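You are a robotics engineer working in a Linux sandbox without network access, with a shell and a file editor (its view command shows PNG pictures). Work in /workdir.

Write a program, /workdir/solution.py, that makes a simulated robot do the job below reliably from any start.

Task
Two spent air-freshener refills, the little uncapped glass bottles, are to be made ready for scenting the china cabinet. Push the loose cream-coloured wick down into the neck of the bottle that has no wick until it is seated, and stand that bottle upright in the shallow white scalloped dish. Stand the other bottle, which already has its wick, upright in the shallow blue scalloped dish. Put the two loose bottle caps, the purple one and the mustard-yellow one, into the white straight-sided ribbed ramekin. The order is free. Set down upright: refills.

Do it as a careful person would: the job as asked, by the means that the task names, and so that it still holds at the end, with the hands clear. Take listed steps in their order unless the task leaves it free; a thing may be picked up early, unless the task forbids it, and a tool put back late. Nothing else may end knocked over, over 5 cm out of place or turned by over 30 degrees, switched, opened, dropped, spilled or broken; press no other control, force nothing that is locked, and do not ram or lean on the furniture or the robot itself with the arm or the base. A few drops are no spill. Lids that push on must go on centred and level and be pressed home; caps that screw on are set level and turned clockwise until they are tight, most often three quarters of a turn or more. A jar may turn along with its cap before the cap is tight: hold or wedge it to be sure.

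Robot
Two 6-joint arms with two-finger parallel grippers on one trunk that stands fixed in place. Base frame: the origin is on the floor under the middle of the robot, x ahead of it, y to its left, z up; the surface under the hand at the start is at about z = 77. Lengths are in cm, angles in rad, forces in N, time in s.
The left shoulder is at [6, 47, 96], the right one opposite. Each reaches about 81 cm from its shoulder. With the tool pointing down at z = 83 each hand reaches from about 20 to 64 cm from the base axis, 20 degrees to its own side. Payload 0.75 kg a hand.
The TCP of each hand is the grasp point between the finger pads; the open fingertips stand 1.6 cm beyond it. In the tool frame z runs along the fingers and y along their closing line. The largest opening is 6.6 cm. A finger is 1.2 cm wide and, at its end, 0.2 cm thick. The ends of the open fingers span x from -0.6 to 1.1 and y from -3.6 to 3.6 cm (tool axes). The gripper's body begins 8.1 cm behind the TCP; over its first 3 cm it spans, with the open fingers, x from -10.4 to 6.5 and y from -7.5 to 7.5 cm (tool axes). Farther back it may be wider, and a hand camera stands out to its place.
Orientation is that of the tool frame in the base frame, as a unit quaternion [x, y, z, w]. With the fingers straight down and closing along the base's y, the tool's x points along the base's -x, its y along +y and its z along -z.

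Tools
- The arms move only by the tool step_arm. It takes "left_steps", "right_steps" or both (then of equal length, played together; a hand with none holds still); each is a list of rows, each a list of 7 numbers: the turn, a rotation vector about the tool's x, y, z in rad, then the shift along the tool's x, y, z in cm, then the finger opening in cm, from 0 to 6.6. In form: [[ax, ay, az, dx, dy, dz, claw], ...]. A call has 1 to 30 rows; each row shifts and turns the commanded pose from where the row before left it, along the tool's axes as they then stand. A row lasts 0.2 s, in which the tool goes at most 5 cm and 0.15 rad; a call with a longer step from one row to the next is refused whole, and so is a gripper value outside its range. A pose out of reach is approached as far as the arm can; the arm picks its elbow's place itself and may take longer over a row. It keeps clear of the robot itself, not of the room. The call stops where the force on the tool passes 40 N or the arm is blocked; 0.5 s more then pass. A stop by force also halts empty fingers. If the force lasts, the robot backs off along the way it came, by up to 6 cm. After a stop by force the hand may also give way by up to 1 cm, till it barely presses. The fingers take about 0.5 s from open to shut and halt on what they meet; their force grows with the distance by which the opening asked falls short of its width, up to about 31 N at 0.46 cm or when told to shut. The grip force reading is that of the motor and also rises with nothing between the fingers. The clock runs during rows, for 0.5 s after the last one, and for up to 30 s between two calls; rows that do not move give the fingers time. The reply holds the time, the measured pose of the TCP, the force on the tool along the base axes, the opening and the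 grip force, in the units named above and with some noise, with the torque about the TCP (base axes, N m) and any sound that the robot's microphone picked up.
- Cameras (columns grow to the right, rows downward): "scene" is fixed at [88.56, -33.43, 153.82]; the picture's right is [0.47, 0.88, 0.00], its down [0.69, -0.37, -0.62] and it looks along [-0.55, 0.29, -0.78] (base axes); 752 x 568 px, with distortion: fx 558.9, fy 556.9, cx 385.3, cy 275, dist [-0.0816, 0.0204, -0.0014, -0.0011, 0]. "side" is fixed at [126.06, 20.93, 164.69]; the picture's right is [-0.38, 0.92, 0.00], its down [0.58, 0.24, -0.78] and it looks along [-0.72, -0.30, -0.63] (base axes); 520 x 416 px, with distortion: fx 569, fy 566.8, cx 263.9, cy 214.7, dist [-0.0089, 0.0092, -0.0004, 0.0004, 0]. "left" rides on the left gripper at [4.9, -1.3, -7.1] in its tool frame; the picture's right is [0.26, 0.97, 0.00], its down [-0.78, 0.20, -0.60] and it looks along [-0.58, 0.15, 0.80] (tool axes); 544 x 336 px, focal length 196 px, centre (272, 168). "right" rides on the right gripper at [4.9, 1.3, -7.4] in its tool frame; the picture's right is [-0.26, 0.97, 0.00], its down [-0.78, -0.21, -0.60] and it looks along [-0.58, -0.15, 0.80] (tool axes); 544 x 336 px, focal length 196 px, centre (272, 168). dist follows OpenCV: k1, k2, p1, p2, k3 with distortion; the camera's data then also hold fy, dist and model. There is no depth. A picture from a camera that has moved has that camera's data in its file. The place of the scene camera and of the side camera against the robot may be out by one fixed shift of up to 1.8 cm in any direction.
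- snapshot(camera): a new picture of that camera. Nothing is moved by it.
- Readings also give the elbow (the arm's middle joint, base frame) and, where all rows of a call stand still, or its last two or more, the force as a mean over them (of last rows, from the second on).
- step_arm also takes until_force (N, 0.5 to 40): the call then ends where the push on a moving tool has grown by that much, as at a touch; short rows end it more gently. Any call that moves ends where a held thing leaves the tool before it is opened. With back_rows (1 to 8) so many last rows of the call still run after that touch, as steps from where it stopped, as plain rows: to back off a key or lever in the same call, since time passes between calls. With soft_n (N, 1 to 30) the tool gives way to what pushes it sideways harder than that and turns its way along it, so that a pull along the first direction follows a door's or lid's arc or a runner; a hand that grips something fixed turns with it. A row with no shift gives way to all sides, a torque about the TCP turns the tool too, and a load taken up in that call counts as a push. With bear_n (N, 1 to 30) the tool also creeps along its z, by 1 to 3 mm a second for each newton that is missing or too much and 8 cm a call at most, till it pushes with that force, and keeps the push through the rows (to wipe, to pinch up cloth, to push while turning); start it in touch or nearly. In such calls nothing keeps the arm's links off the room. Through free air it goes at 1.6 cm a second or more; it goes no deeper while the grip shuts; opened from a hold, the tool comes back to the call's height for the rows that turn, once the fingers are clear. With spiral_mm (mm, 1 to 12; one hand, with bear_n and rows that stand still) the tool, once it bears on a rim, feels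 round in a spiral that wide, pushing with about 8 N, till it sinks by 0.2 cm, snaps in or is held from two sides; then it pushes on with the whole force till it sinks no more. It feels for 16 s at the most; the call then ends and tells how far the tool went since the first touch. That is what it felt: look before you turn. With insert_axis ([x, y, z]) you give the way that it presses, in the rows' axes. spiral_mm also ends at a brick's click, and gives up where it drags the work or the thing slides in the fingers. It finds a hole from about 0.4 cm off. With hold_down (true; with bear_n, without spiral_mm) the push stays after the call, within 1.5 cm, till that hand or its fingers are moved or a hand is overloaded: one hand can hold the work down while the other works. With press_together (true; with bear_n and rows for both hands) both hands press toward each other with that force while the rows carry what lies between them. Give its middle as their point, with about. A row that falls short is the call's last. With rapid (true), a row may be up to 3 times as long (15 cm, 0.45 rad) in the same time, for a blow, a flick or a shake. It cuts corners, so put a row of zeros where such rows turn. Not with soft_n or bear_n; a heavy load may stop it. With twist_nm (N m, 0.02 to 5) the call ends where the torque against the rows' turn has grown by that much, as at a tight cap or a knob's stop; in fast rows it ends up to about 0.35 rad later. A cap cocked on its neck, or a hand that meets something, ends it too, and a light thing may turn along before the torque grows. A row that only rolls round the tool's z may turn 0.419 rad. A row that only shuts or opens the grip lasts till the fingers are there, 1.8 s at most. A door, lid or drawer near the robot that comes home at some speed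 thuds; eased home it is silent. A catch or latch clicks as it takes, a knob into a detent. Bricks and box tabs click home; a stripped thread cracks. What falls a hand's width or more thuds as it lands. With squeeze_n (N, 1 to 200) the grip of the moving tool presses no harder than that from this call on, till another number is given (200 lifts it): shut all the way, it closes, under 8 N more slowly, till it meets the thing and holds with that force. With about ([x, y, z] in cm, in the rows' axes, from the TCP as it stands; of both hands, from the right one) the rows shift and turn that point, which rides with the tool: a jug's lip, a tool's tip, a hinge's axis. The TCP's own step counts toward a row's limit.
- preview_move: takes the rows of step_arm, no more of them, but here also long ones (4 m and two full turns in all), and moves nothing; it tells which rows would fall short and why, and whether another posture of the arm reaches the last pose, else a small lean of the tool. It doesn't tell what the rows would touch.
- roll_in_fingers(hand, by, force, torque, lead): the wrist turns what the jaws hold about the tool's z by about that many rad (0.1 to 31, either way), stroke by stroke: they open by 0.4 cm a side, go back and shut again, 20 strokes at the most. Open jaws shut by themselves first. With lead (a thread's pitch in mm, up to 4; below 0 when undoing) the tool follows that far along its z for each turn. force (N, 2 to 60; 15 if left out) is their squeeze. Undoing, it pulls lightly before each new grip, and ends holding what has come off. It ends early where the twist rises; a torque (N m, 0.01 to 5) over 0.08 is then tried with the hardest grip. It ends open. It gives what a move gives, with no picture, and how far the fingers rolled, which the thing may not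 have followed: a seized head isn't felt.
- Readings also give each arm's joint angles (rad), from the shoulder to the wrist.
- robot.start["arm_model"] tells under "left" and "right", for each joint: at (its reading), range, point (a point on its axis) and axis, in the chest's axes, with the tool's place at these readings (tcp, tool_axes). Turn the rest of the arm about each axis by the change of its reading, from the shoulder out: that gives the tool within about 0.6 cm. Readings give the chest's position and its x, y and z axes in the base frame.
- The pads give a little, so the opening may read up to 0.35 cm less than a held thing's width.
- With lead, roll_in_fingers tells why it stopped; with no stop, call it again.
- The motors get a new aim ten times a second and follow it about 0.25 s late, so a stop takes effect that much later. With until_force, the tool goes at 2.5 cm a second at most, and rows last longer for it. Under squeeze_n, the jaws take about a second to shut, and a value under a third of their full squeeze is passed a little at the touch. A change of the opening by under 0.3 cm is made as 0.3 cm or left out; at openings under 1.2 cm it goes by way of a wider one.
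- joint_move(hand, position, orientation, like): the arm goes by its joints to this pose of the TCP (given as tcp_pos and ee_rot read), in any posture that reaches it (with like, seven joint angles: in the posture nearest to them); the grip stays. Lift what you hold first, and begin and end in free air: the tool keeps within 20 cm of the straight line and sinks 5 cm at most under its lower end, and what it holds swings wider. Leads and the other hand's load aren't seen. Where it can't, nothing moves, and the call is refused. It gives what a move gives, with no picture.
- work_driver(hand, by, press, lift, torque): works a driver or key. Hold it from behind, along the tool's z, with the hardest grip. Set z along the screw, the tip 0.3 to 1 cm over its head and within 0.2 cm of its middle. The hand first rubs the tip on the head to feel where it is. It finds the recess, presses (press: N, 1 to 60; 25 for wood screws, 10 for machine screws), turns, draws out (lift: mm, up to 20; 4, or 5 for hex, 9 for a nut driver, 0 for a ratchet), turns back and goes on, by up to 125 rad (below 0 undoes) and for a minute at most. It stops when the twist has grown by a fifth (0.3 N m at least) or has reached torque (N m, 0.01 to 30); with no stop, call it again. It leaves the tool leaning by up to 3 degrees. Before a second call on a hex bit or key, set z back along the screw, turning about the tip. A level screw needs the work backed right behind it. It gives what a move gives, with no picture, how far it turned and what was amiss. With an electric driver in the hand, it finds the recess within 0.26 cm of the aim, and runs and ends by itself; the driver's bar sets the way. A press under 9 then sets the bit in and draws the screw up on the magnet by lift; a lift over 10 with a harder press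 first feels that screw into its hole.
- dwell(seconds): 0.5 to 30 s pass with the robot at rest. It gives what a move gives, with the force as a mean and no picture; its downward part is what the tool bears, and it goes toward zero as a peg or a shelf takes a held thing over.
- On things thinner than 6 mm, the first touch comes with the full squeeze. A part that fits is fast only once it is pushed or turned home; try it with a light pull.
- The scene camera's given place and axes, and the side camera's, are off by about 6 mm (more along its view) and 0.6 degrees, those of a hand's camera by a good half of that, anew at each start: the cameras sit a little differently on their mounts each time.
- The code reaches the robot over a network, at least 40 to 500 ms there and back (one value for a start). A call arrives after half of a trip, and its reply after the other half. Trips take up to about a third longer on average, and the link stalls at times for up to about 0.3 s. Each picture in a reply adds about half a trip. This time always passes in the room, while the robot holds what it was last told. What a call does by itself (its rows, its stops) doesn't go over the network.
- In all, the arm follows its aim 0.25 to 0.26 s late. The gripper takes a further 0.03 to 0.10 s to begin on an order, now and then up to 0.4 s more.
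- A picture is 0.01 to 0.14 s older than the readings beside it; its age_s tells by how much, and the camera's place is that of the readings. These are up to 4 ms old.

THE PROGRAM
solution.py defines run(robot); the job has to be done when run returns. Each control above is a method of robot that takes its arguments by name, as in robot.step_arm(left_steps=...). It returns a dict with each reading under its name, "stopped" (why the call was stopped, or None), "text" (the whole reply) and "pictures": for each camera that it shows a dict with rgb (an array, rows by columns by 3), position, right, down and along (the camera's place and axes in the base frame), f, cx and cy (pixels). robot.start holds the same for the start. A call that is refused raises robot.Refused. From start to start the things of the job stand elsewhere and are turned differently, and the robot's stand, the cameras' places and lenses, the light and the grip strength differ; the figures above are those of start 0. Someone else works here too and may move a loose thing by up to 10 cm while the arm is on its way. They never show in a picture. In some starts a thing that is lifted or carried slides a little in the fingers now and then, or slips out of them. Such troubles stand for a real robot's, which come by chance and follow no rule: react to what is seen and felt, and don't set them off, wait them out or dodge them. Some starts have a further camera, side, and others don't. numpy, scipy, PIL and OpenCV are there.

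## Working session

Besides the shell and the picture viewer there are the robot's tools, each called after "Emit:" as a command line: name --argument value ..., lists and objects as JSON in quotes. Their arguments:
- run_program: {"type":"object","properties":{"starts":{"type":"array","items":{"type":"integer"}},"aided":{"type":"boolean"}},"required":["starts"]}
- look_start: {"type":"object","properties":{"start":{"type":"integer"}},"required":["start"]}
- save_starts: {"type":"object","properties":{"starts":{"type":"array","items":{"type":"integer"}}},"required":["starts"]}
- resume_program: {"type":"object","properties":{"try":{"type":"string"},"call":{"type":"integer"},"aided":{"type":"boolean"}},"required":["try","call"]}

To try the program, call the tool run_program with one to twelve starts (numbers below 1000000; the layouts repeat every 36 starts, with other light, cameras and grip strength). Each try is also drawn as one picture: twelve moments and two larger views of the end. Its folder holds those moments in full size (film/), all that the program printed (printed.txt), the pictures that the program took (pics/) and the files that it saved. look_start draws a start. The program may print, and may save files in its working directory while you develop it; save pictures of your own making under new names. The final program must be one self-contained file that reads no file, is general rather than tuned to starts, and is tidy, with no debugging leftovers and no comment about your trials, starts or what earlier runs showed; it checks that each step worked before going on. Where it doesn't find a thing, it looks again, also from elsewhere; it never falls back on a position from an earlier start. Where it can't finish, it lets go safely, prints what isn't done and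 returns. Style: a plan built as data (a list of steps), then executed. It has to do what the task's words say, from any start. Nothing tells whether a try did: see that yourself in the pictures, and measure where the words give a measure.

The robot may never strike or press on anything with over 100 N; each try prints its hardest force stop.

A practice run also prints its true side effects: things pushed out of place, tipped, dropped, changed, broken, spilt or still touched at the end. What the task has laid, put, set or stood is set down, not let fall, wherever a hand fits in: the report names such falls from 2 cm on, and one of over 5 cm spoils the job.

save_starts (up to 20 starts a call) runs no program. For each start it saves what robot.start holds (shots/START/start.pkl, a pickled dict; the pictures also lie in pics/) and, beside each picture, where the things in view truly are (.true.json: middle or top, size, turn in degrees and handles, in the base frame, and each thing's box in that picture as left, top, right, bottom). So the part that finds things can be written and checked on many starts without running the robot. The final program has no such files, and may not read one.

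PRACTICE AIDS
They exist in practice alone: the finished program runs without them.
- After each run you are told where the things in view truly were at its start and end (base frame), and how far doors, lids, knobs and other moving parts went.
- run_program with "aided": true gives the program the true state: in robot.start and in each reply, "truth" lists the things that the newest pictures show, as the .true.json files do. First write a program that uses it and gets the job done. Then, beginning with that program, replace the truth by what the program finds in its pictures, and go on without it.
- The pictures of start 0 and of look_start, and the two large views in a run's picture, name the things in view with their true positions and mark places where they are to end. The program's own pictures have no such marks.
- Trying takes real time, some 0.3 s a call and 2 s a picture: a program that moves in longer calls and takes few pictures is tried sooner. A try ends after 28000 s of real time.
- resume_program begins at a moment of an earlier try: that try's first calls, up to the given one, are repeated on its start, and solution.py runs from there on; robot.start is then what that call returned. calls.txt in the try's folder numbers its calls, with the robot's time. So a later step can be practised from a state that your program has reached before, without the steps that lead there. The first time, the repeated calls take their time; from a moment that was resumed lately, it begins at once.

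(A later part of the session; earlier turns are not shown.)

```bash
cd /workdir/dev; cat p2_arm.py p3_plan.py
```

```text
# ---------------------------------------------------------------- the arms

FINGER_TINT = np.array([1.008, 1.0, 0.99])


def finger(sign, opening):
    """The corners of one finger in tool axes."""
    sections = ((1.6, 0.6, 0.2), (-4.5, 2.7, 2.6), (-7.5, 1.5, 2.6))
    return np.array([[side * half, sign * (opening / 2 + out), z]
                     for z, half, thick in sections for side in (1, -1) for out in (0, thick)])


class Arm:
    """One arm, steered by its true joint angles: turret, shoulder, elbow, forearm, wrist pitch, wrist roll.

    The readings are off by fixed offsets, which calibration finds. The soft joints trail their
    command by an amount that depends on the way they last turned, and the command allows for that.
    """

    LOWEST = np.array([-2.9, -1.7, 0.5, -2.9, -1.7, -2.9])
    HIGHEST = np.array([2.9, 1.15, 2.95, 2.9, 2.05, 2.9])
    STRAIGHT_WRIST = 0.22

    def __init__(self, robot, side):
        self.robot, self.side, self.reading = robot, side, robot.start
        model = robot.start["arm_model"][side]
        shoulder, elbow, wrist = np.array(model["point"])[[1, 3, 5]]
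        self.shoulder = shoulder + Z * robot.start["chest position"][2]
        self.upper, self.fore, self.hand = (np.linalg.norm(link) for link in
                                            (elbow - shoulder, wrist - elbow, model["tcp"] - wrist))
        link = elbow - shoulder
        self.crook = np.arctan2(np.cross(model["axis"][1], Z) @ link, link[2]) - model["at"][1]
        self.wrist_end = model["range"][5][1]
        self.sign = 1 if side == "right" else -1
        self.signs = np.array([self.sign, 1, 1, self.sign, 1, self.sign])
        self.offsets, self.mount, self.calibrated = np.zeros(6), np.zeros(6), False
        self.displaced, self.gains, self.claw, self.held = np.zeros(3), np.ones(3), OPEN, None
        self.sounds = ""
        self.resync()

    def resync(self):
        """Take the place where the arm stands as the one it was told."""
        self.command, self.goal = self.read_joints, self.joints
        self.told, self.rising = self.pose(self.command), np.ones(6, bool)

    @property
    def read_joints(self):
        return np.delete(self.reading[f"{self.side}_joint angles"], 2) * self.signs

    @property
    def joints(self):
        return self.read_joints + self.offsets

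    @property
    def tcp(self):
        read = self.displaced + self.reading[f"{self.side}_tcp_pos"]
        return read + self.pose(self.joints)[0] - self.pose(self.read_joints)[0]

    @property
    def axes(self):
        return self.pose(self.joints)[1]

    @property
    def opening(self):
        return self.reading[f"{self.side}_opening"]

    @property
    def force(self):
        return np.array(self.reading[f"{self.side}_ft_force"])

    def pose(self, q):
        turret = turn(Z, q[0])
        forearm = turret @ turn(Y, q[1] + q[2])
        axes = forearm @ turn(Z, q[3]) @ turn(Y, q[4]) @ turn(Z, q[5])
        upper_arm = turret @ turn(Y, q[1] + self.crook)
        return self.shoulder + self.upper * upper_arm[:, 2] + self.fore * forearm[:, 2] + self.hand * axes[:, 2], axes

    def reach_wrist(self, wrist):
        """The first three joints for this place of the wrist, or for the nearest that it can take."""
        wrist = wrist - self.shoulder
        cosine = (wrist @ wrist - self.upper ** 2 - self.fore ** 2) / (2 * self.upper * self.fore)
        bend = np.clip(np.arccos(np.clip(cosine, -1, 1)), self.LOWEST[2] - self.crook, self.HIGHEST[2] - self.crook)
        lean = np.arctan2(span(wrist), wrist[2]) - np.arctan2(self.fore * np.sin(bend),
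                                                              self.upper + self.fore * np.cos(bend))
        return np.array([bearing(wrist), lean - self.crook, bend + self.crook])

    def solve(self, tcp, axes, near=None):
        """The joint angles for a pose, or None if out of reach; the wrist is bent as in near, or else mostly down."""
        q = self.reach_wrist(tcp - self.hand * axes[:, 2])
        rest = (turn(Z, q[0]) @ turn(Y, q[1] + q[2])).T @ axes
        forearm = bearing(rest[:, 2])
        wanted = forearm * (abs(forearm) < 2.3) if near is None else near[3]
        forearm = wanted + (forearm - wanted + np.pi / 2) % np.pi - np.pi / 2
        rest = turn(Z, -forearm) @ rest
        pitch = np.arctan2(rest[0, 2], rest[2, 2])
        q = np.r_[q, forearm, pitch, bearing((turn(Y, -pitch) @ rest)[:, 0])]
        return q if np.all(q > self.LOWEST + 1e-6) and np.all(q < self.HIGHEST - 1e-6) else None

    def shifted(self, q, shift):
        """The posture that has the hand so far from where it is in q, or as near to that as it can."""
        tcp, axes = self.pose(q)
        exact = self.solve(tcp + shift, axes, q)
        return self.keep_wrist(q, tcp + shift) if exact is None or abs(exact[3] - q[3]) > 0.8 else exact

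    def at_height(self, q, height):
        return self.shifted(q, Z * (height - self.pose(q)[0][2]))

    def keep_wrist(self, q, tcp):
        """The posture that takes the TCP to this place, or near it, with the hand pitched and rolled as in q."""
        q, pitch = q.copy(), q[[1, 2, 4]].sum()
        for _ in range(8):
            q[:3] = self.reach_wrist(tcp - self.hand * self.pose(q)[1][:, 2])
            q[4] = np.clip(pitch - q[1] - q[2], self.LOWEST[4], self.HIGHEST[4])
        return q

    def gap(self, first, second):
        return np.linalg.norm(self.pose(first)[0] - self.pose(second)[0])

    def line(self, start, end, step=2.5, bow=0.0):
        """The postures along a line, straight or bowed sideways. The hand turns evenly unless the wrist forbids it."""
        (here, old), (there, new) = self.pose(start), self.pose(end)
        length = np.linalg.norm(there - here) + abs(bow)
        count = int(np.ceil(max(length / step, np.linalg.norm(end - start) / 0.1) - 1e-3))
        rough, exact = [], []
        for share in np.arange(1, count) / count:
            tcp = here + (there - here) * share + bow * np.sin(np.pi * share) * unit(np.cross(Z, there - here))
            rough.append(self.keep_wrist(start + (end - start) * share, tcp))
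            exact.append(self.solve(tcp, turn(turn_vector(new @ old.T), share) @ old, rough[-1]))
        smooth = all(q is not None and q[4] * np.sign(start[4]) > 0.27 for q in exact) \
            and abs(np.diff([start, *exact, end], axis=0)).max() < 0.3
        return (exact if smooth else rough) + [end] * (count > 0)

    def lag(self, q):
        """By how much each joint trails its command, given the way it last turned."""
        tcp, axes = self.pose(q)
        radius = (span(tcp - self.shoulder) + span(tcp - self.hand * axes[:, 2] - self.shoulder)) / 2
        beyond_elbow = radius - self.upper * np.sin(q[1] + self.crook)
        return np.where(self.rising, [-2.6, max(0.27 * radius - 7.4, 2), -2.5, -3, -3, -3],
                        [2.6, 0.88 * radius, 0.46 * beyond_elbow, 3, 6.5, 3]) / 1000

    def command_for(self, q):
        change = q - self.goal
        self.rising = np.where(abs(change) > 5e-4, change > 0, self.rising)
        self.goal = q
        return q - self.offsets - self.lag(q)

    def rows_to(self, command):
        """The rows that lead on to a command. Each makes up for the rounding of the one before."""
        (here, old), (there, new) = self.told, self.pose(command)
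        rotation, shift = turn_vector(old.T @ new).round(3), (old.T @ (there - here)).round(2)
        if np.linalg.norm(rotation) > 0.145 or np.linalg.norm(shift) > 4.8:
            return self.rows_to((self.command + command) / 2) + self.rows_to(command)
        self.command, self.told = command, (here + old @ shift, old @ turn(rotation, 1.0))
        return [[*rotation.tolist(), *shift.tolist(), float(self.claw)]]

    def hear(self, reply):
        self.reading, self.sounds = reply, self.sounds + str(reply.get("heard") or "")

    def order(self, control, **arguments):
        try:
            self.hear(control(**arguments))
            fault = self.reading["stopped"] or "out of reach" in self.reading["text"] and "out of reach"
        except self.robot.Refused as refusal:
            fault = refusal
        if fault:
            self.resync()
            raise Trouble(f"the {self.side} arm was stopped: {fault}")

    def send(self, rows, **options):
        for first in range(0, len(rows), 30):
            self.order(self.robot.step_arm, **{f"{self.side}_steps": rows[first:first + 30]}, **options)

    def hop(self, command):
        tcp, axes = self.pose(command)
        self.order(self.robot.joint_move, hand=self.side, position=(tcp - self.displaced).tolist(),
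                   orientation=Rotation.from_matrix(axes).as_quat().tolist(),
                   like=np.insert(command * self.signs, 2, 0).tolist())
        self.command, self.told = command, (tcp, axes)

    def follow(self, path):
        """Go along a path. Rows cannot lead through a straight wrist, so the arm goes by its joints there."""
        commands = [self.command_for(q) for q in path]
        rows, previous = [], self.command
        for index, command in enumerate(commands):
            if min(abs(command[4]), abs(previous[4])) > self.STRAIGHT_WRIST and command[4] * previous[4] > 0 \
                    and abs(previous[4] - self.command[4]) < 1e-9:
                rows += self.rows_to(command)
            elif index == len(commands) - 1 or abs(command[4]) > self.STRAIGHT_WRIST \
                    or self.gap(command, self.command) > 5:
                self.send(rows)
                rows = []
                self.hop(command)
            previous = command
        self.send(rows)

    def unlock_elbow(self):
        """An elbow that is beyond straight bends on the wrong way, unless the wrist is too near its end to allow that."""
        if self.goal[2] < self.crook + 0.01:
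            straight = self.goal.copy()
            straight[[2, 4]] = self.crook, self.wrist_end - 0.01
            self.creep(straight, 5)
            self.creep(straight + [0, -0.17, 0.33, 0, -0.04, 0], 5)

    def go(self, q, step=2.5):
        self.follow(self.line(self.goal, q, step))

    def rise(self, height, step=0.5):
        self.go(self.shifted(self.goal, Z * height), step)

    def creep(self, q, pace=0.15):
        """Go to a posture close by, slowly enough not to overshoot."""
        command = self.command_for(q)
        stages = np.linspace(self.command, command, int(self.gap(command, self.command) / pace) + 2)[1:]
        self.send([row for stage in stages for row in self.rows_to(stage)])

    def lower(self, end, step, give=0.0, expected=np.inf):
        """Go down to a posture step by step. Tells whether something held the hand up on the way.

        Sticking joints hold it up a little too, so above the height where a touch is expected it takes more to count.
        """
        self.rising = np.where(abs(end - self.goal) > 2e-3, end > self.goal, self.rising)
        shortfalls = []
        for q in np.linspace(self.goal, end, int(self.gap(self.goal, end) / step) + 2)[1:]:
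            self.creep(q, 0.12 + 0.1 * step)
            usual = np.clip(np.median(shortfalls[-8:]), -0.15, 0.4) if shortfalls else 0.3
            shortfalls.append(self.tcp[2] - self.pose(q)[0][2])
            if shortfalls[-1] > usual + max(give, 0.22 + 0.3 * step, 0.9 * (self.tcp[2] > expected + 0.9)):
                return True
        return False

    def rest(self, seconds=0.5):
        self.hear(self.robot.dwell(seconds=seconds))
        if self.reading["stopped"]:
            self.resync()

    def grip(self, opening, **options):
        self.claw = opening
        self.send(self.rows_to(self.command) * 2, **options)

    def snap(self):
        """A picture of the hand's camera, taken at rest, with the fingers marked as hiding the view."""
        self.rest()
        picture = self.robot.snapshot(camera=self.side)["pictures"][self.side]
        view = View(picture)
        tcp, axes = self.pose(self.read_joints)
        view.joints = self.read_joints
        view.on_hand = axes.T @ (view.position + self.displaced - tcp), axes.T @ view.axes
        self.place(view)
        tcp, axes = self.pose(self.joints)
        for sign in (1, -1):
            view.hide(tcp + finger(sign, self.opening) @ axes.T, margin=6)
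        return view

    def camera_pose(self, view, offsets, mount):
        tcp, axes = self.pose(view.joints + offsets)
        return tcp + axes @ (view.on_hand[0] + mount[:3]), axes @ turn(mount[3:], 1.0) @ view.on_hand[1]

    def place(self, view):
        view.position, view.axes = self.camera_pose(view, self.offsets, self.mount)
        view.hand = self.pose(view.joints + self.offsets)
        view.balance(self.gains)

    def calibrate(self, views):
        """Find the joint offsets and the camera's seat under which the pictures agree with each other."""
        marks = [landmarks(view) for view in views]
        pairs = [(i, j, *same_landmarks(marks[i], marks[j])) for i in range(len(views)) for j in range(i)]
        pairs = [pair for pair in pairs if len(pair[2]) >= 6]
        if sum(len(pair[2]) for pair in pairs) < 100:
            raise Trouble(f"the {self.side} camera shows too little to calibrate the arm")
        doubt = np.r_[np.radians([0.5, 0.5, 0.5, 4, 4, 4]), [0.3] * 3, np.radians([0.35] * 3)]

        def misfit(x, pixels):
            poses = [self.camera_pose(view, x[:6], x[6:]) for view in views]
            errors = []
            for i, j, rays_i, rays_j in pairs:
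                a, b, base = rays_i @ poses[i][1].T, rays_j @ poses[j][1].T, poses[i][0] - poses[j][0]
                normal_a, normal_b = np.cross(base, a), np.cross(base, b)
                errors.append(dot(normal_a, b) / np.sqrt(dot(normal_a, normal_a) + dot(normal_b, normal_b)))
            errors = np.concatenate(errors).ravel() * views[0].focal / pixels
            return np.r_[np.sign(errors) * np.sqrt(np.log1p(errors ** 2)), x / doubt]

        x = np.zeros(12)
        for pixels in (8, 3, 1, 0.5):
            x = least_squares(misfit, x, x_scale=doubt, args=(pixels,)).x
        self.goal = self.goal + x[:6] - self.offsets
        self.offsets, self.mount, self.gains, self.calibrated = x[:6], x[6:], white_gains(views), True
        for view in views:
            self.place(view)

    def displace(self, shift, views):
        """Take the whole arm to stand so far from where it was thought to."""
        self.shoulder, self.displaced = self.shoulder + shift, self.displaced + shift
        self.told = self.told[0] + shift, self.told[1]
        for view in views:
            self.place(view)


def white_gains(views):
    """The colour gains under which the fingers show their own shade of grey in these pictures."""
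    pixels = np.vstack([view.rgb[cv2.erode(view.hidden, np.ones((25, 25), np.uint8)) > 0] for view in views])
    grey = pixels[pixels.mean(1) <= np.percentile(pixels.mean(1), 70)].mean(0, dtype=float) + 7
    return FINGER_TINT * grey[1] / grey


def landmarks(view):
    """Distinctive spots of a picture: their rays in the camera's axes, and their descriptors."""
    grey = (255 * np.sqrt(view.rgb.mean(-1) / 255)).astype(np.uint8)
    spots, looks = cv2.SIFT_create(contrastThreshold=0.02, enable_precise_upscale=True).detectAndCompute(grey, 1 - view.hidden)
    if len(spots) < 2:
        return np.zeros((2, 3)), np.zeros((2, 128))
    pixels = np.array([spot.pt for spot in spots])
    rays = unit(np.c_[(pixels - view.centre) / view.focal, np.ones(len(pixels))])
    return rays, np.sqrt(looks / looks.sum(1, keepdims=True))


def same_landmarks(first, second):
    """The rays to the spots that two pictures share, leaving out those that ride with the camera."""
    alike = first[1] @ second[1].T
    partner = alike.argmax(1)
    gaps = np.sqrt(np.maximum(2 - 2 * np.sort(alike, 1)[:, -2:], 0))
    keep = (gaps[:, 1] < 0.78 * gaps[:, 0]) & (alike.argmax(0)[partner] == np.arange(len(alike)))
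    keep &= np.linalg.norm(first[0] - second[0][partner], axis=1) > 0.02
    return first[0][keep], second[0][partner[keep]]


def hand_axes(down, facing, tilt):
    """Tool axes that lean from one direction toward another, with the camera on the trailing side."""
    z = down * np.cos(tilt) + facing * np.sin(tilt)
    x = down * np.sin(tilt) - facing * np.cos(tilt)
    return np.stack([x, np.cross(z, x), z], 1)


# ---------------------------------------------------------------- room for the hand

def lattice(low, high, step=2.0):
    edges = [np.linspace(a, b, int(np.ceil((b - a) / step)) + 1) for a, b in zip(low, high)]
    return np.stack(np.meshgrid(*edges), -1).reshape(-1, 3)


NO_LOAD = np.zeros((0, 3))
GRIPPER_BODY = np.vstack([lattice((-2, -7.5, -12), (2, 7.5, -7)), lattice((-11, -2.4, -14), (-6.5, 2.4, -8)),
                          lattice((4, -2.4, -11), (6.5, 2.4, -6.6)), lattice((-4, -4, -20), (4, 4, -12), 4.0)])


def finger_points(opening):
    shares = np.linspace(0, 1, 7)[:, None, None]
    points = []
    for sign in (1, -1):
        tip, knuckle, root = finger(sign, opening).reshape(3, 4, 3)
        for corners in (tip + shares * (knuckle - tip), knuckle + shares[2::2] * (root - knuckle)):
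            points += [corners.reshape(-1, 3), ((corners[:, :2] + corners[:, 2:]) / 2).reshape(-1, 3)]
    return np.vstack(points)


def room_from_robot(points):
    """How far these points keep from the robot's own plate and from the feet of its arms."""
    plate = np.maximum(points[..., 0] - 17.5, points[..., 2] - 83)
    feet = np.maximum(span(abs(points) - [6, 47, 0]) - 14, points[..., 2] - 90)
    return min(plate.min(), feet.min())


def clearance(poses, opening, things, load=NO_LOAD):
    """The least room that the gripper and its load have in any of these poses."""
    hand = np.vstack([GRIPPER_BODY, finger_points(opening), load])
    points = np.array([tcp + hand @ axes.T for tcp, axes in poses])
    room = min(points[:, :len(GRIPPER_BODY), 2].min() - TABLE - 0.5, room_from_robot(points))
    points = points[points[..., 2] < TABLE + 13]
    return min([room] + [thing.distance(points) for thing in things if len(points)])


def strain(q):
    """How awkward a posture is for fine work: a straight, twisted or upturned wrist, or a straight or folded elbow."""
    wrist = 20 * ramp(abs(q[4]), 0.33, 0.25) + ramp(abs(q[4]), 0.9, 0.3) ** 2 + 2 * max(q[4] < 0, ramp(abs(q[3]), 1.8, 2.3))
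    return wrist + 4 * ramp(q[2], 1.05, 0.5) ** 2 + ramp(q[2], 2.7, 2.95)


@dataclass(order=True)
class Stance:
    """A posture for taking or leaving a thing, rated by how awkward and how cramped it is."""
    cost: float = np.inf
    q: np.ndarray = field(default=None, compare=False)


def rate(arm, tcp, axes, opening, things, load, rise):
    q = arm.solve(tcp, axes)
    above = None if q is None else arm.solve(tcp + Z * rise, axes, q)
    if above is None or q[4] * above[4] < 0:
        return Stance()
    room = clearance([(tcp + Z * height, axes) for height in (0, rise / 3)], opening, things, load)
    return Stance(max(strain(q), strain(above)) + 2 * max(0.0, 1.4 - room) ** 2 + 10 * (room < 0.2), q)


def best_stance(arm, point, in_hand, tilt, opening, things, load=NO_LOAD, rise=6.0, dislike=lambda facing: 0.0):
    """The best way to face a point with the tool so tilted, and a given point of the hand on it."""
    best = Stance()
    things = [thing for thing in things if span(thing.foot - point) < 22]
    for swing in sorted(np.arange(-1.5, 1.51, 0.15), key=abs):
        if 0.5 * swing ** 2 < best.cost:
            facing = heading(bearing(point - arm.shoulder) + swing)
            axes = hand_axes(-Z, facing, tilt)
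            stance = rate(arm, point - axes @ in_hand, axes, opening, things, load, rise)
            best = min(best, replace(stance, cost=stance.cost + 0.5 * swing ** 2 + dislike(facing)))
    return best


def route(arm, end, things, load, level):
    """A path to a posture that keeps to this height or more: straight if it can, else round or over things."""
    def lifted(q, height):
        return arm.at_height(q, height) if height > arm.pose(q)[0][2] else q

    best, most_room = None, -np.inf
    for extra, aside in ((0, 0), (0, 6), (0, -6), (0, 12), (0, -12), (3, 0), (6, 0), (9, 0), (13, 0)):
        first, last = lifted(arm.goal, level + extra), lifted(end, level + extra)
        across = arm.line(first, last, 2.0, aside)
        poses = [arm.pose(q) for q in [first] + across]
        room = min(clearance(poses, max(arm.opening, 1.0), things, load), *(tcp[2] - level + 2 for tcp, _ in poses))
        if room > most_room:
            best, most_room = arm.line(arm.goal, first, 1.5) + across + arm.line(last, end, 1.5), room
        if room > 1.2:
            break
    return best
```

```bash
cd /workdir/dev; sed -n 1,400p p4_job.py
```

```text
# ---------------------------------------------------------------- the job

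@dataclass(frozen=True)
class Grip:
    """How a thing is taken: how far from its foot, with what opening beforehand and what squeeze."""
    height: float
    opening: float
    squeeze: float


@dataclass
class Hold:
    """A thing in the hand, in tool axes."""
    name: str
    thing: Thing

    @property
    def tilt(self):
        """The angle between the fingers and the thing's axis."""
        return float(np.arctan2(-self.thing.axis[0], -self.thing.axis[2]))

    def placed(self, tcp, axes):
        return replace(self.thing, foot=tcp + axes @ self.thing.foot, axis=axes @ self.thing.axis)

    def slide(self, length):
        self.thing = replace(self.thing, foot=self.thing.at(length))

    @property
    def hang(self):
        """How far the foot is below the TCP when the thing is upright."""
        return float(-self.thing.foot @ self.thing.axis)

    @property
    def load(self):
        kind, axis = KINDS[self.thing.kind], self.thing.axis
        ring = kind.radius * circle(12) @ np.array([Y, np.cross(axis, Y), axis])
        return np.vstack([self.thing.at(height) + ring for height in np.linspace(0, 0.7 * kind.height, 3)])


@dataclass(order=True)
class Way:
    """A way to carry a thing with one hand to a place: a vessel's name, or the thing as it is to be on the table."""
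    cost: float = np.inf
    arm: Arm = field(default=None, compare=False)
    tilt: float = field(default=None, compare=False)
    place: object = field(default=None, compare=False)


GRIPS = {"bottle": Grip(2.6, OPEN, 25), "purple cap": Grip(3.4, 5.0, 14), "yellow cap": Grip(3.4, 5.0, 14),
         "wick": Grip(WICK_GRASP, 3.0, 200)}
VESSELS = ("blue dish", "white dish", "ramekin")
CAPS = ("purple cap", "yellow cap")
BOTTLES = ("wicked bottle", "bare bottle")
LEAST_SCORE = {"wick": 0.75, "yellow cap": 0.65, "purple cap": 0.55, "bottle": 0.45}
FOUND, PLAIN = 0.5, 0.75
TILTS = (0.15, 0.35, 0.55, 0.7, 0.85, 1.0)
RIGHTING_TILTS = (0.9, 1.05, 1.2, -0.75, -0.95)
TURNING_TILTS = (1.3, 1.6, 1.9, -1.3, -1.6, -1.9)
AWKWARD, IMPOSSIBLE = 8, 15
CAP_SPARE = 1.4
CLEAR_LEVEL = TABLE + 12.5
BETWEEN_ARMS = np.array([36.0, -2.0, TABLE])
PRESS_POINT, HARDEST_PRESS = np.array([1.0, 0.0, 0.4]), 1.8

# Places for the right hand to look from, mirrored for the left: the TCP, and the hand's swing, tilt and roll.
VANTAGES = [(40, -32, 103, -0.6, -0.55, 0), (34, -18, 98, -0.6, -0.55, 0), (27, -6, 98, -0.6, -0.3, 0),
            (32, -7, 98, 1.2, -0.55, 0), (38, -7, 100, 1.2, 0.1, 0), (44, -6, 98, 0.6, 0.3, 0),
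            (56, -19, 98, 0, 0.3, 0), (44, -20, 98, -0.6, -0.3, 0), (56, -21, 98, -0.6, 0.3, 0),
            (36, -24, 96, -0.2, 1.2, 0.5), (36, -36, 95, 0.1, 1.25, 0), (44, -38, 97, 0.6, 0.3, 0),
            (52, -32, 98, 1.2, -0.3, 0), (46, -32, 98, 1.2, -0.55, 0)]
PARKED = (30, -47, 105, 0, 0.1, 0)


def kind_of(name):
    return "bottle" if name in BOTTLES else name


def posture(arm, x, y, z, swing, tilt, roll):
    tcp = np.array([x, y * arm.sign, z], float)
    facing = heading(bearing(tcp - arm.shoulder) + swing * arm.sign)
    return arm.solve(tcp, hand_axes(-Z, facing, tilt) @ turn(Z, roll * arm.sign))


def grasp_point(thing, tilt):
    """Where the thing's axis crosses the tool's z: nearer the fingertips for a thing that lies."""
    if thing.upright:
        return 0 * Z
    steepness = abs(tilt) + np.arcsin(thing.axis[2])
    fingertip = 1.6 * np.sin(steepness) + 0.6 * abs(np.cos(steepness)) + (0 if thing.kind == "wick" else 0.5)
    return Z * max(0.6, (fingertip - KINDS[thing.kind].radius) / np.sin(steepness))


def axes_over(thing, tilt):
    """Tool axes for holding a lying thing from above at this angle to its axis; below zero, with the hand turned over."""
    return hand_axes(-thing.axis, np.sign(tilt) * unit(thing.axis * thing.axis[2] - Z), tilt)


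def foreseen_hold(name, thing, tilt):
    axis = -np.array([np.sin(tilt), 0, np.cos(tilt)])
    return Hold(name, replace(thing, foot=grasp_point(thing, tilt) - axis * GRIPS[thing.kind].height, axis=axis))


def handy_place(arm, point):
    """The place on the way from the shoulder to a point at which the arm works best."""
    return flat(arm.shoulder) + 47 * unit(flat(point - arm.shoulder)) + Z * TABLE


class Job:
    """What is known of the table, and the skills that the steps are made of."""

    def __init__(self, robot):
        self.arms = [Arm(robot, "right"), Arm(robot, "left")]
        self.views, self.bare_collar = [], None
        self.things, self.unseen, self.balked, self.seated = {}, set(), set(), False

    def others(self, *names):
        return [thing for name, thing in self.things.items() if name not in names]

    def known(self, name):
        if name not in self.things:
            raise Trouble(f"the {name} is not to be seen")
        return self.things[name]

    def note(self, name, thing):
        self.things[name] = thing
        self.unseen.discard(name)

    def inside(self, name, vessel):
        return name in self.things and vessel in self.things and name != vessel \
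            and span(self.things[name].middle - self.things[vessel].foot) < 3.4

    def gape(self, name):
        """How far the hand opens round a thing. In a vessel it opens little, lest the fingers wedge in it."""
        if any(self.inside(name, vessel) for vessel in VESSELS):
            return 2 * KINDS[kind_of(name)].radius + 1.25
        return GRIPS[kind_of(name)].opening

    # ---- getting about

    def travel(self, arm, q, level=CLEAR_LEVEL):
        held = arm.held
        arm.follow(route(arm, q, self.others(held and held.name), held.load if held else NO_LOAD, level))
        self.check_hold(arm)

    def park(self, arm):
        arm.unlock_elbow()
        if arm.gap(arm.goal, posture(arm, *PARKED)) > 5:
            self.travel(arm, posture(arm, *PARKED), CLEAR_LEVEL + 7)

    def use(self, arm):
        """Give the table to one arm, and calibrate that arm if it has not worked yet."""
        self.park(self.arms[arm is self.arms[0]])
        if not arm.calibrated:
            self.tour(arm)

    def check_hold(self, arm):
        if arm.held and arm.opening < 0.25:
            hold, arm.held = arm.held, None
            self.things[hold.name] = hold.placed(arm.tcp, arm.axes).set_on(TABLE)
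            raise Trouble(f"the {hold.name} is not in the hand")

    # ---- looking

    def take_stock(self):
        """Look the whole table over, with the left hand as well if the right one misses something."""
        self.unseen = {*VESSELS, *CAPS, *BOTTLES, "wick"}
        for arm in self.arms:
            if self.unseen:
                self.survey(arm)

    def tour(self, arm):
        """Pictures of the table from all round. The first ones of an arm also serve to calibrate it."""
        self.park(self.arms[arm is self.arms[0]])
        arm.grip(OPEN)
        views = []
        for vantage in VANTAGES:
            self.travel(arm, posture(arm, *vantage), CLEAR_LEVEL + 5)
            views.append(arm.snap())
        if not arm.calibrated:
            arm.calibrate(views)
            arm.displace(self.mismatch(views), views)
        return views

    def mismatch(self, views):
        """The shift that squares an arm's first pictures with the things seen before, or else with the table's height."""
        shifts = [thing.foot - seen.foot for thing in self.things.values() if thing.upright
                  for seen in self.candidates(views, thing.kind, thing.foot, 4, TABLE)[:1]] \
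            or [Z * (TABLE - seen.level) for name in VESSELS + CAPS for seen in search(views, name, *WHOLE_TABLE, TABLE)[:1]
                if seen.score > FOUND]
        return np.median(shifts or [0 * Z], axis=0)

    def survey(self, arm):
        """Look for all that has not been seen yet."""
        views = self.tour(arm)
        if arm.side == "right":
            self.views = views
        for name in VESSELS + CAPS:
            if name in self.unseen:
                self.find(views, name, *WHOLE_TABLE, TABLE)
        if self.unseen.intersection(BOTTLES):
            self.find_bottles(views)
        for name in self.unseen.intersection(BOTTLES, self.things):
            self.find(views, name, self.things[name].middle, 16, TABLE, lying=True)
        if "bare bottle" in self.things and self.things["bare bottle"].proud:
            self.things.pop("wick", None)
            self.unseen.discard("wick")
        elif "wick" in self.unseen:
            self.find(views, "wick", *WHOLE_TABLE, TABLE, lying=True)

    def candidates(self, views, kind, centre, reach, level, lying=False):
        """What may be a thing of this kind so far from a point, best first. A cap may plainly be the other way up."""
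        found = search(views, kind, centre, reach, level, lying)
        if kind == "bottle" and len(views) > 1:
            for dish in (self.things[name] for name in VESSELS[:2] if name in self.things):
                if np.all(abs(dish.foot - centre)[:2] < reach):
                    found += search(views, kind, dish.foot, 4, dish.level + KINDS[dish.kind].floor, lying, most=1)
        if kind in CAPS and not any(cap.score > PLAIN for cap in found):
            found += [cap for cap in search(views, kind, centre, reach, level, not lying) if cap.score > PLAIN]
        return best_first(thing for thing in found if thing.score > LEAST_SCORE.get(kind, FOUND))

    def find_bottles(self, views):
        """Tell the standing bottles apart by their wicks and by where they last were."""
        def moved(name, bottle):
            return min(span(bottle.foot - self.things[name].foot), 15) if name in self.things else 15

        def doubt(name, bottle):
            wicked = self.things[name].proud > 0 if name in self.things else name == "wicked bottle"
            return moved(name, bottle) - 40 * bottle.score + 20 * (bool(bottle.proud) != wicked)

        found = [replace(bottle, proud=WICK_PROUD * (wick_shadow(views, bottle) > 0.3))
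                 for bottle in self.candidates(views, "bottle", *WHOLE_TABLE, TABLE)]
        pairs = [(name, bottle) for name in BOTTLES for bottle in found
                 if moved(name, bottle) < 2 or (bottle.score > FOUND + 0.05 and (bottle.proud or name == "bare bottle"))]
        for name, bottle in sorted(pairs, key=lambda pair: doubt(*pair)):
            if name in self.unseen and all(span(bottle.middle - self.things[other].middle) > 3.5
                                           for other in BOTTLES if other not in self.unseen):
                self.note(name, replace(bottle, proud=WICK_PROUD) if self.seated or name == "wicked bottle" else bottle)

    def find(self, views, name, centre, reach, level, lying=False, least=0.45):
        """Look for a thing so far from a point and note where it is. Tells whether it was there.

        The farther a find is from where the thing was last, the more clearly it has to show.
        """
        def merit(thing):
            return thing.score - (0.12 * ramp(span(thing.middle - last.middle), 4, 14) if last else 0)

        last = self.things.get(name)
        rivals = [self.things[other] for other in (BOTTLES if name in BOTTLES else VESSELS[:VESSELS.index(name)]
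                                                   if name in VESSELS else ("ramekin",))
                  if other != name and other in self.things]
        found = max((thing for thing in self.candidates(views, kind_of(name), centre, reach, level, lying)
                     if merit(thing) > least and all(span(thing.middle - rival.middle) > 3.5 for rival in rivals)),
                    key=merit, default=None)
        if name in CAPS and "ramekin" in self.things and not (found and merit(found) > PLAIN):
            found = cap_in_ramekin(views, name, self.things["ramekin"]) or found
        if found:
            self.note(name, replace(found, proud=last.proud if last else 0.0))
        return bool(found)

    def notice(self, view, name):
        """Find a thing again in one picture, where it was or farther off. What stands in it has gone along."""
        last = self.known(name)
        contents = [other for other in CAPS + BOTTLES if name in VESSELS and self.inside(other, name)]
        if not any(self.find([view], name, last.middle, reach, last.level, not last.upright, least)
                   for reach, least in ((3, 0.45), (14, 0.6))):
            return False
        for other in contents:
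            self.things[other] = replace(self.things[other], foot=self.things[other].foot + self.things[name].foot - last.foot)
        return True

    @staticmethod
    def lookout(arm, point, q, level, aside=0.0):
        """A posture at this height, facing as in q, from which the camera sees a point beside the fingertips."""
        axes = arm.pose(q)[1]
        facing = unit(flat(np.cross(axes[:, 1], Z)))
        full_tilt = np.arctan2(facing @ axes[:, 2], -axes[2, 2])
        above, height = flat(point) + Z * level + np.cross(Z, facing) * aside, level - point[2]
        best = Stance(IMPOSSIBLE, arm.keep_wrist(q, above))
        tilts = (min(abs(full_tilt), 0.45), 0.3, 0.6, 0.0, 0.75, 0.9)
        for rank, tilt in enumerate((full_tilt,) if arm.held and arm.held.name != "wick" else tilts):
            tcp, axes = above - facing * (height * np.tan(tilt) - 2.0 / np.cos(tilt)), hand_axes(-Z, facing, tilt)
            found = arm.solve(tcp, axes, q)
            if found is not None and room_from_robot(tcp + GRIPPER_BODY @ axes.T) > 1:
                best = min(best, Stance(0.4 * rank + strain(found), found))
        return best.q

    @staticmethod
    def glance(arm):
        """A picture with the load marked as hiding the view. A bottle that it shows to have slid is taken as it now is."""
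        view, hold = arm.snap(), arm.held
        if hold:
            if hold.name in BOTTLES:
                hold.thing = slid_bottle(view, hold.thing) or hold.thing
            view.hide(arm.tcp + hold.load @ arm.axes.T, margin=3)
        return view

    def look_for(self, arm, name, q, level=CLEAR_LEVEL, aside=0.0):
        """Go and see where a thing is now; if it has gone, look from higher up, farther back and either side."""
        middle = self.known(name).middle
        for rise, back, shift in ((0, 0, aside), (9, 6, 7), (9, 6, -7)):
            point = middle - back * unit(flat(middle - arm.shoulder))
            self.travel(arm, self.lookout(arm, point, q, level + rise, shift), level)
            view = self.glance(arm)
            if self.notice(view, name):
                return view
        raise Trouble(f"the {name} is no longer where it was")

    def free_spot(self, wish, name):
        """The thing as it would stand on bare table with room around it, as near as may be to the wished spot."""
        spots = grid(wish, 15, 1.0)
        spots = spots[(spots[:, 0] > 26) & (spots[:, 1] > -45)]
        spots = spots[colour_share(self.views, "wood", spots[:, None] + np.vstack([0 * Z, 3 * circle(6)])) > 0.6]
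        if not len(spots):
            raise Trouble("there is no free spot on the table")
        room = np.array([min(thing.distance(spot[None] + Z) for thing in self.others(name)) for spot in spots])
        return replace(self.things[name], foot=spots[np.argmax(np.minimum(room, 6.5) - 0.25 * span(spots - wish))], axis=Z)

    # ---- taking and leaving

    def grasp_stance(self, arm, name, tilt, thing=None):
        thing = thing or self.things[name]
        point, opening, things = thing.at(GRIPS[thing.kind].height), self.gape(name), self.others(name)
        if thing.upright:
            return best_stance(arm, point, 0 * Z, tilt, opening, things)
        axes = axes_over(thing, tilt)
        return rate(arm, point - axes @ grasp_point(thing, tilt), axes, opening, things, NO_LOAD, 6.0)

    def release_stance(self, arm, hold, place):
        """The best posture for leaving the held thing at its place. It may lean a little, as it rocks upright by itself."""
        def stance_at(spot, extra=0.0):
            tilt = np.clip(hold.tilt, -0.75, 1.0)
            stance = best_stance(arm, spot, hold.thing.foot, tilt, opening, things, hold.load[12:])
            return replace(stance, cost=stance.cost + extra + (tilt - hold.tilt) ** 4 / 0.18 ** 4)

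        opening, things = 2 * KINDS[hold.thing.kind].radius + 0.8, self.others(hold.name)
        if isinstance(place, Thing):
            if place.upright:
                return stance_at(place.foot)
            axes = axes_over(place, hold.tilt)
            return rate(arm, place.foot - axes @ hold.thing.foot, axes, opening, things, hold.load, 6.0)
        spot = self.known(place).at(KINDS[place].floor)
        if hold.name not in CAPS:
            return stance_at(spot)
        spot, beyond = spot + CAP_SPARE * Z, turn(Z, bearing(spot - arm.shoulder)).T
        if any(self.inside(cap, place) for cap in CAPS if cap != hold.name):
            return min(stance_at(spot + radius * way @ beyond) for radius in (1.3, 1.8) for way in circle(12))
        return min(stance_at(spot + 1.6 * way @ beyond, 1 - way[0]) for way in circle(8))

    def best_way(self, name, place, start=None):
        """The best way to a place, from where the thing is or else from a given start."""
        thing, best = start or self.known(name), Way()
        for arm, tilt in product(self.arms, TILTS if thing.upright else RIGHTING_TILTS if place.upright else TURNING_TILTS):
            extra = 0.5 * tilt ** 2 * thing.upright + 0.7 * (not arm.calibrated)
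            taking = self.grasp_stance(arm, name, tilt, thing).cost
            if extra + taking < best.cost:
                leaving = self.release_stance(arm, foreseen_hold(name, thing, tilt), place).cost
                if max(taking, leaving) < IMPOSSIBLE:
                    best = min(best, Way(extra + taking + leaving, arm, tilt, place))
        return best

    def turning_way(self, name, onward):
        """The best way to lay a lying thing down afresh, given what it costs to go on from each way that it may lie."""
        thing, best = self.known(name), Way()
        slope = FALLEN_SLOPES[0] * (name in BOTTLES)
        for arm in self.arms:
            spot = self.free_spot(handy_place(arm, thing.middle), name).foot
            for axis in circle(12) * np.cos(slope) + Z * np.sin(slope):
                laid = replace(thing, foot=spot - axis * KINDS[thing.kind].height / 2, axis=axis).set_on(TABLE)
                way = self.best_way(name, laid)
                if way.cost < best.cost:
                    best = min(best, replace(way, cost=way.cost + onward(laid)))
        return best

    def pick(self, arm, name, tilt):
        """Take a thing up, following it if it has been moved."""
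        self.use(arm)
        arm.grip(self.gape(name))
        for _ in range(4):
            expected, stance = self.known(name), self.grasp_stance(arm, name, tilt)
            if stance.cost > IMPOSSIBLE:
                raise Trouble(f"the {arm.side} hand cannot get at the {name}")
            first = self.look_for(arm, name, stance.q, aside=4.0 * (name == "wick"))
            thing, stance = self.things[name], self.grasp_stance(arm, name, tilt)
            if thing.upright != expected.upright:
                raise Trouble(f"the {name} has toppled")
            if span(thing.middle - expected.middle) > 3.5 or stance.cost > IMPOSSIBLE:
                continue
            hover = max(thing.top[2] + thing.upright * thing.proud + 2.4, arm.pose(stance.q)[0][2] + 2.7 + KINDS[thing.kind].radius)
            self.travel(arm, self.lookout(arm, thing.middle, stance.q, hover) if thing.upright
                        else arm.at_height(stance.q, hover), hover)
            second = arm.snap()
            self.things[name] = refine([first, second], thing)
            stance = self.grasp_stance(arm, name, tilt)
            if refine([second], self.things[name]).score > FOUND and stance.cost < IMPOSSIBLE:
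                self.travel(arm, arm.at_height(stance.q, hover), hover)
                return self.take(arm, name, tilt, stance.q)
        raise Trouble(f"the {name} does not stay in view")
```

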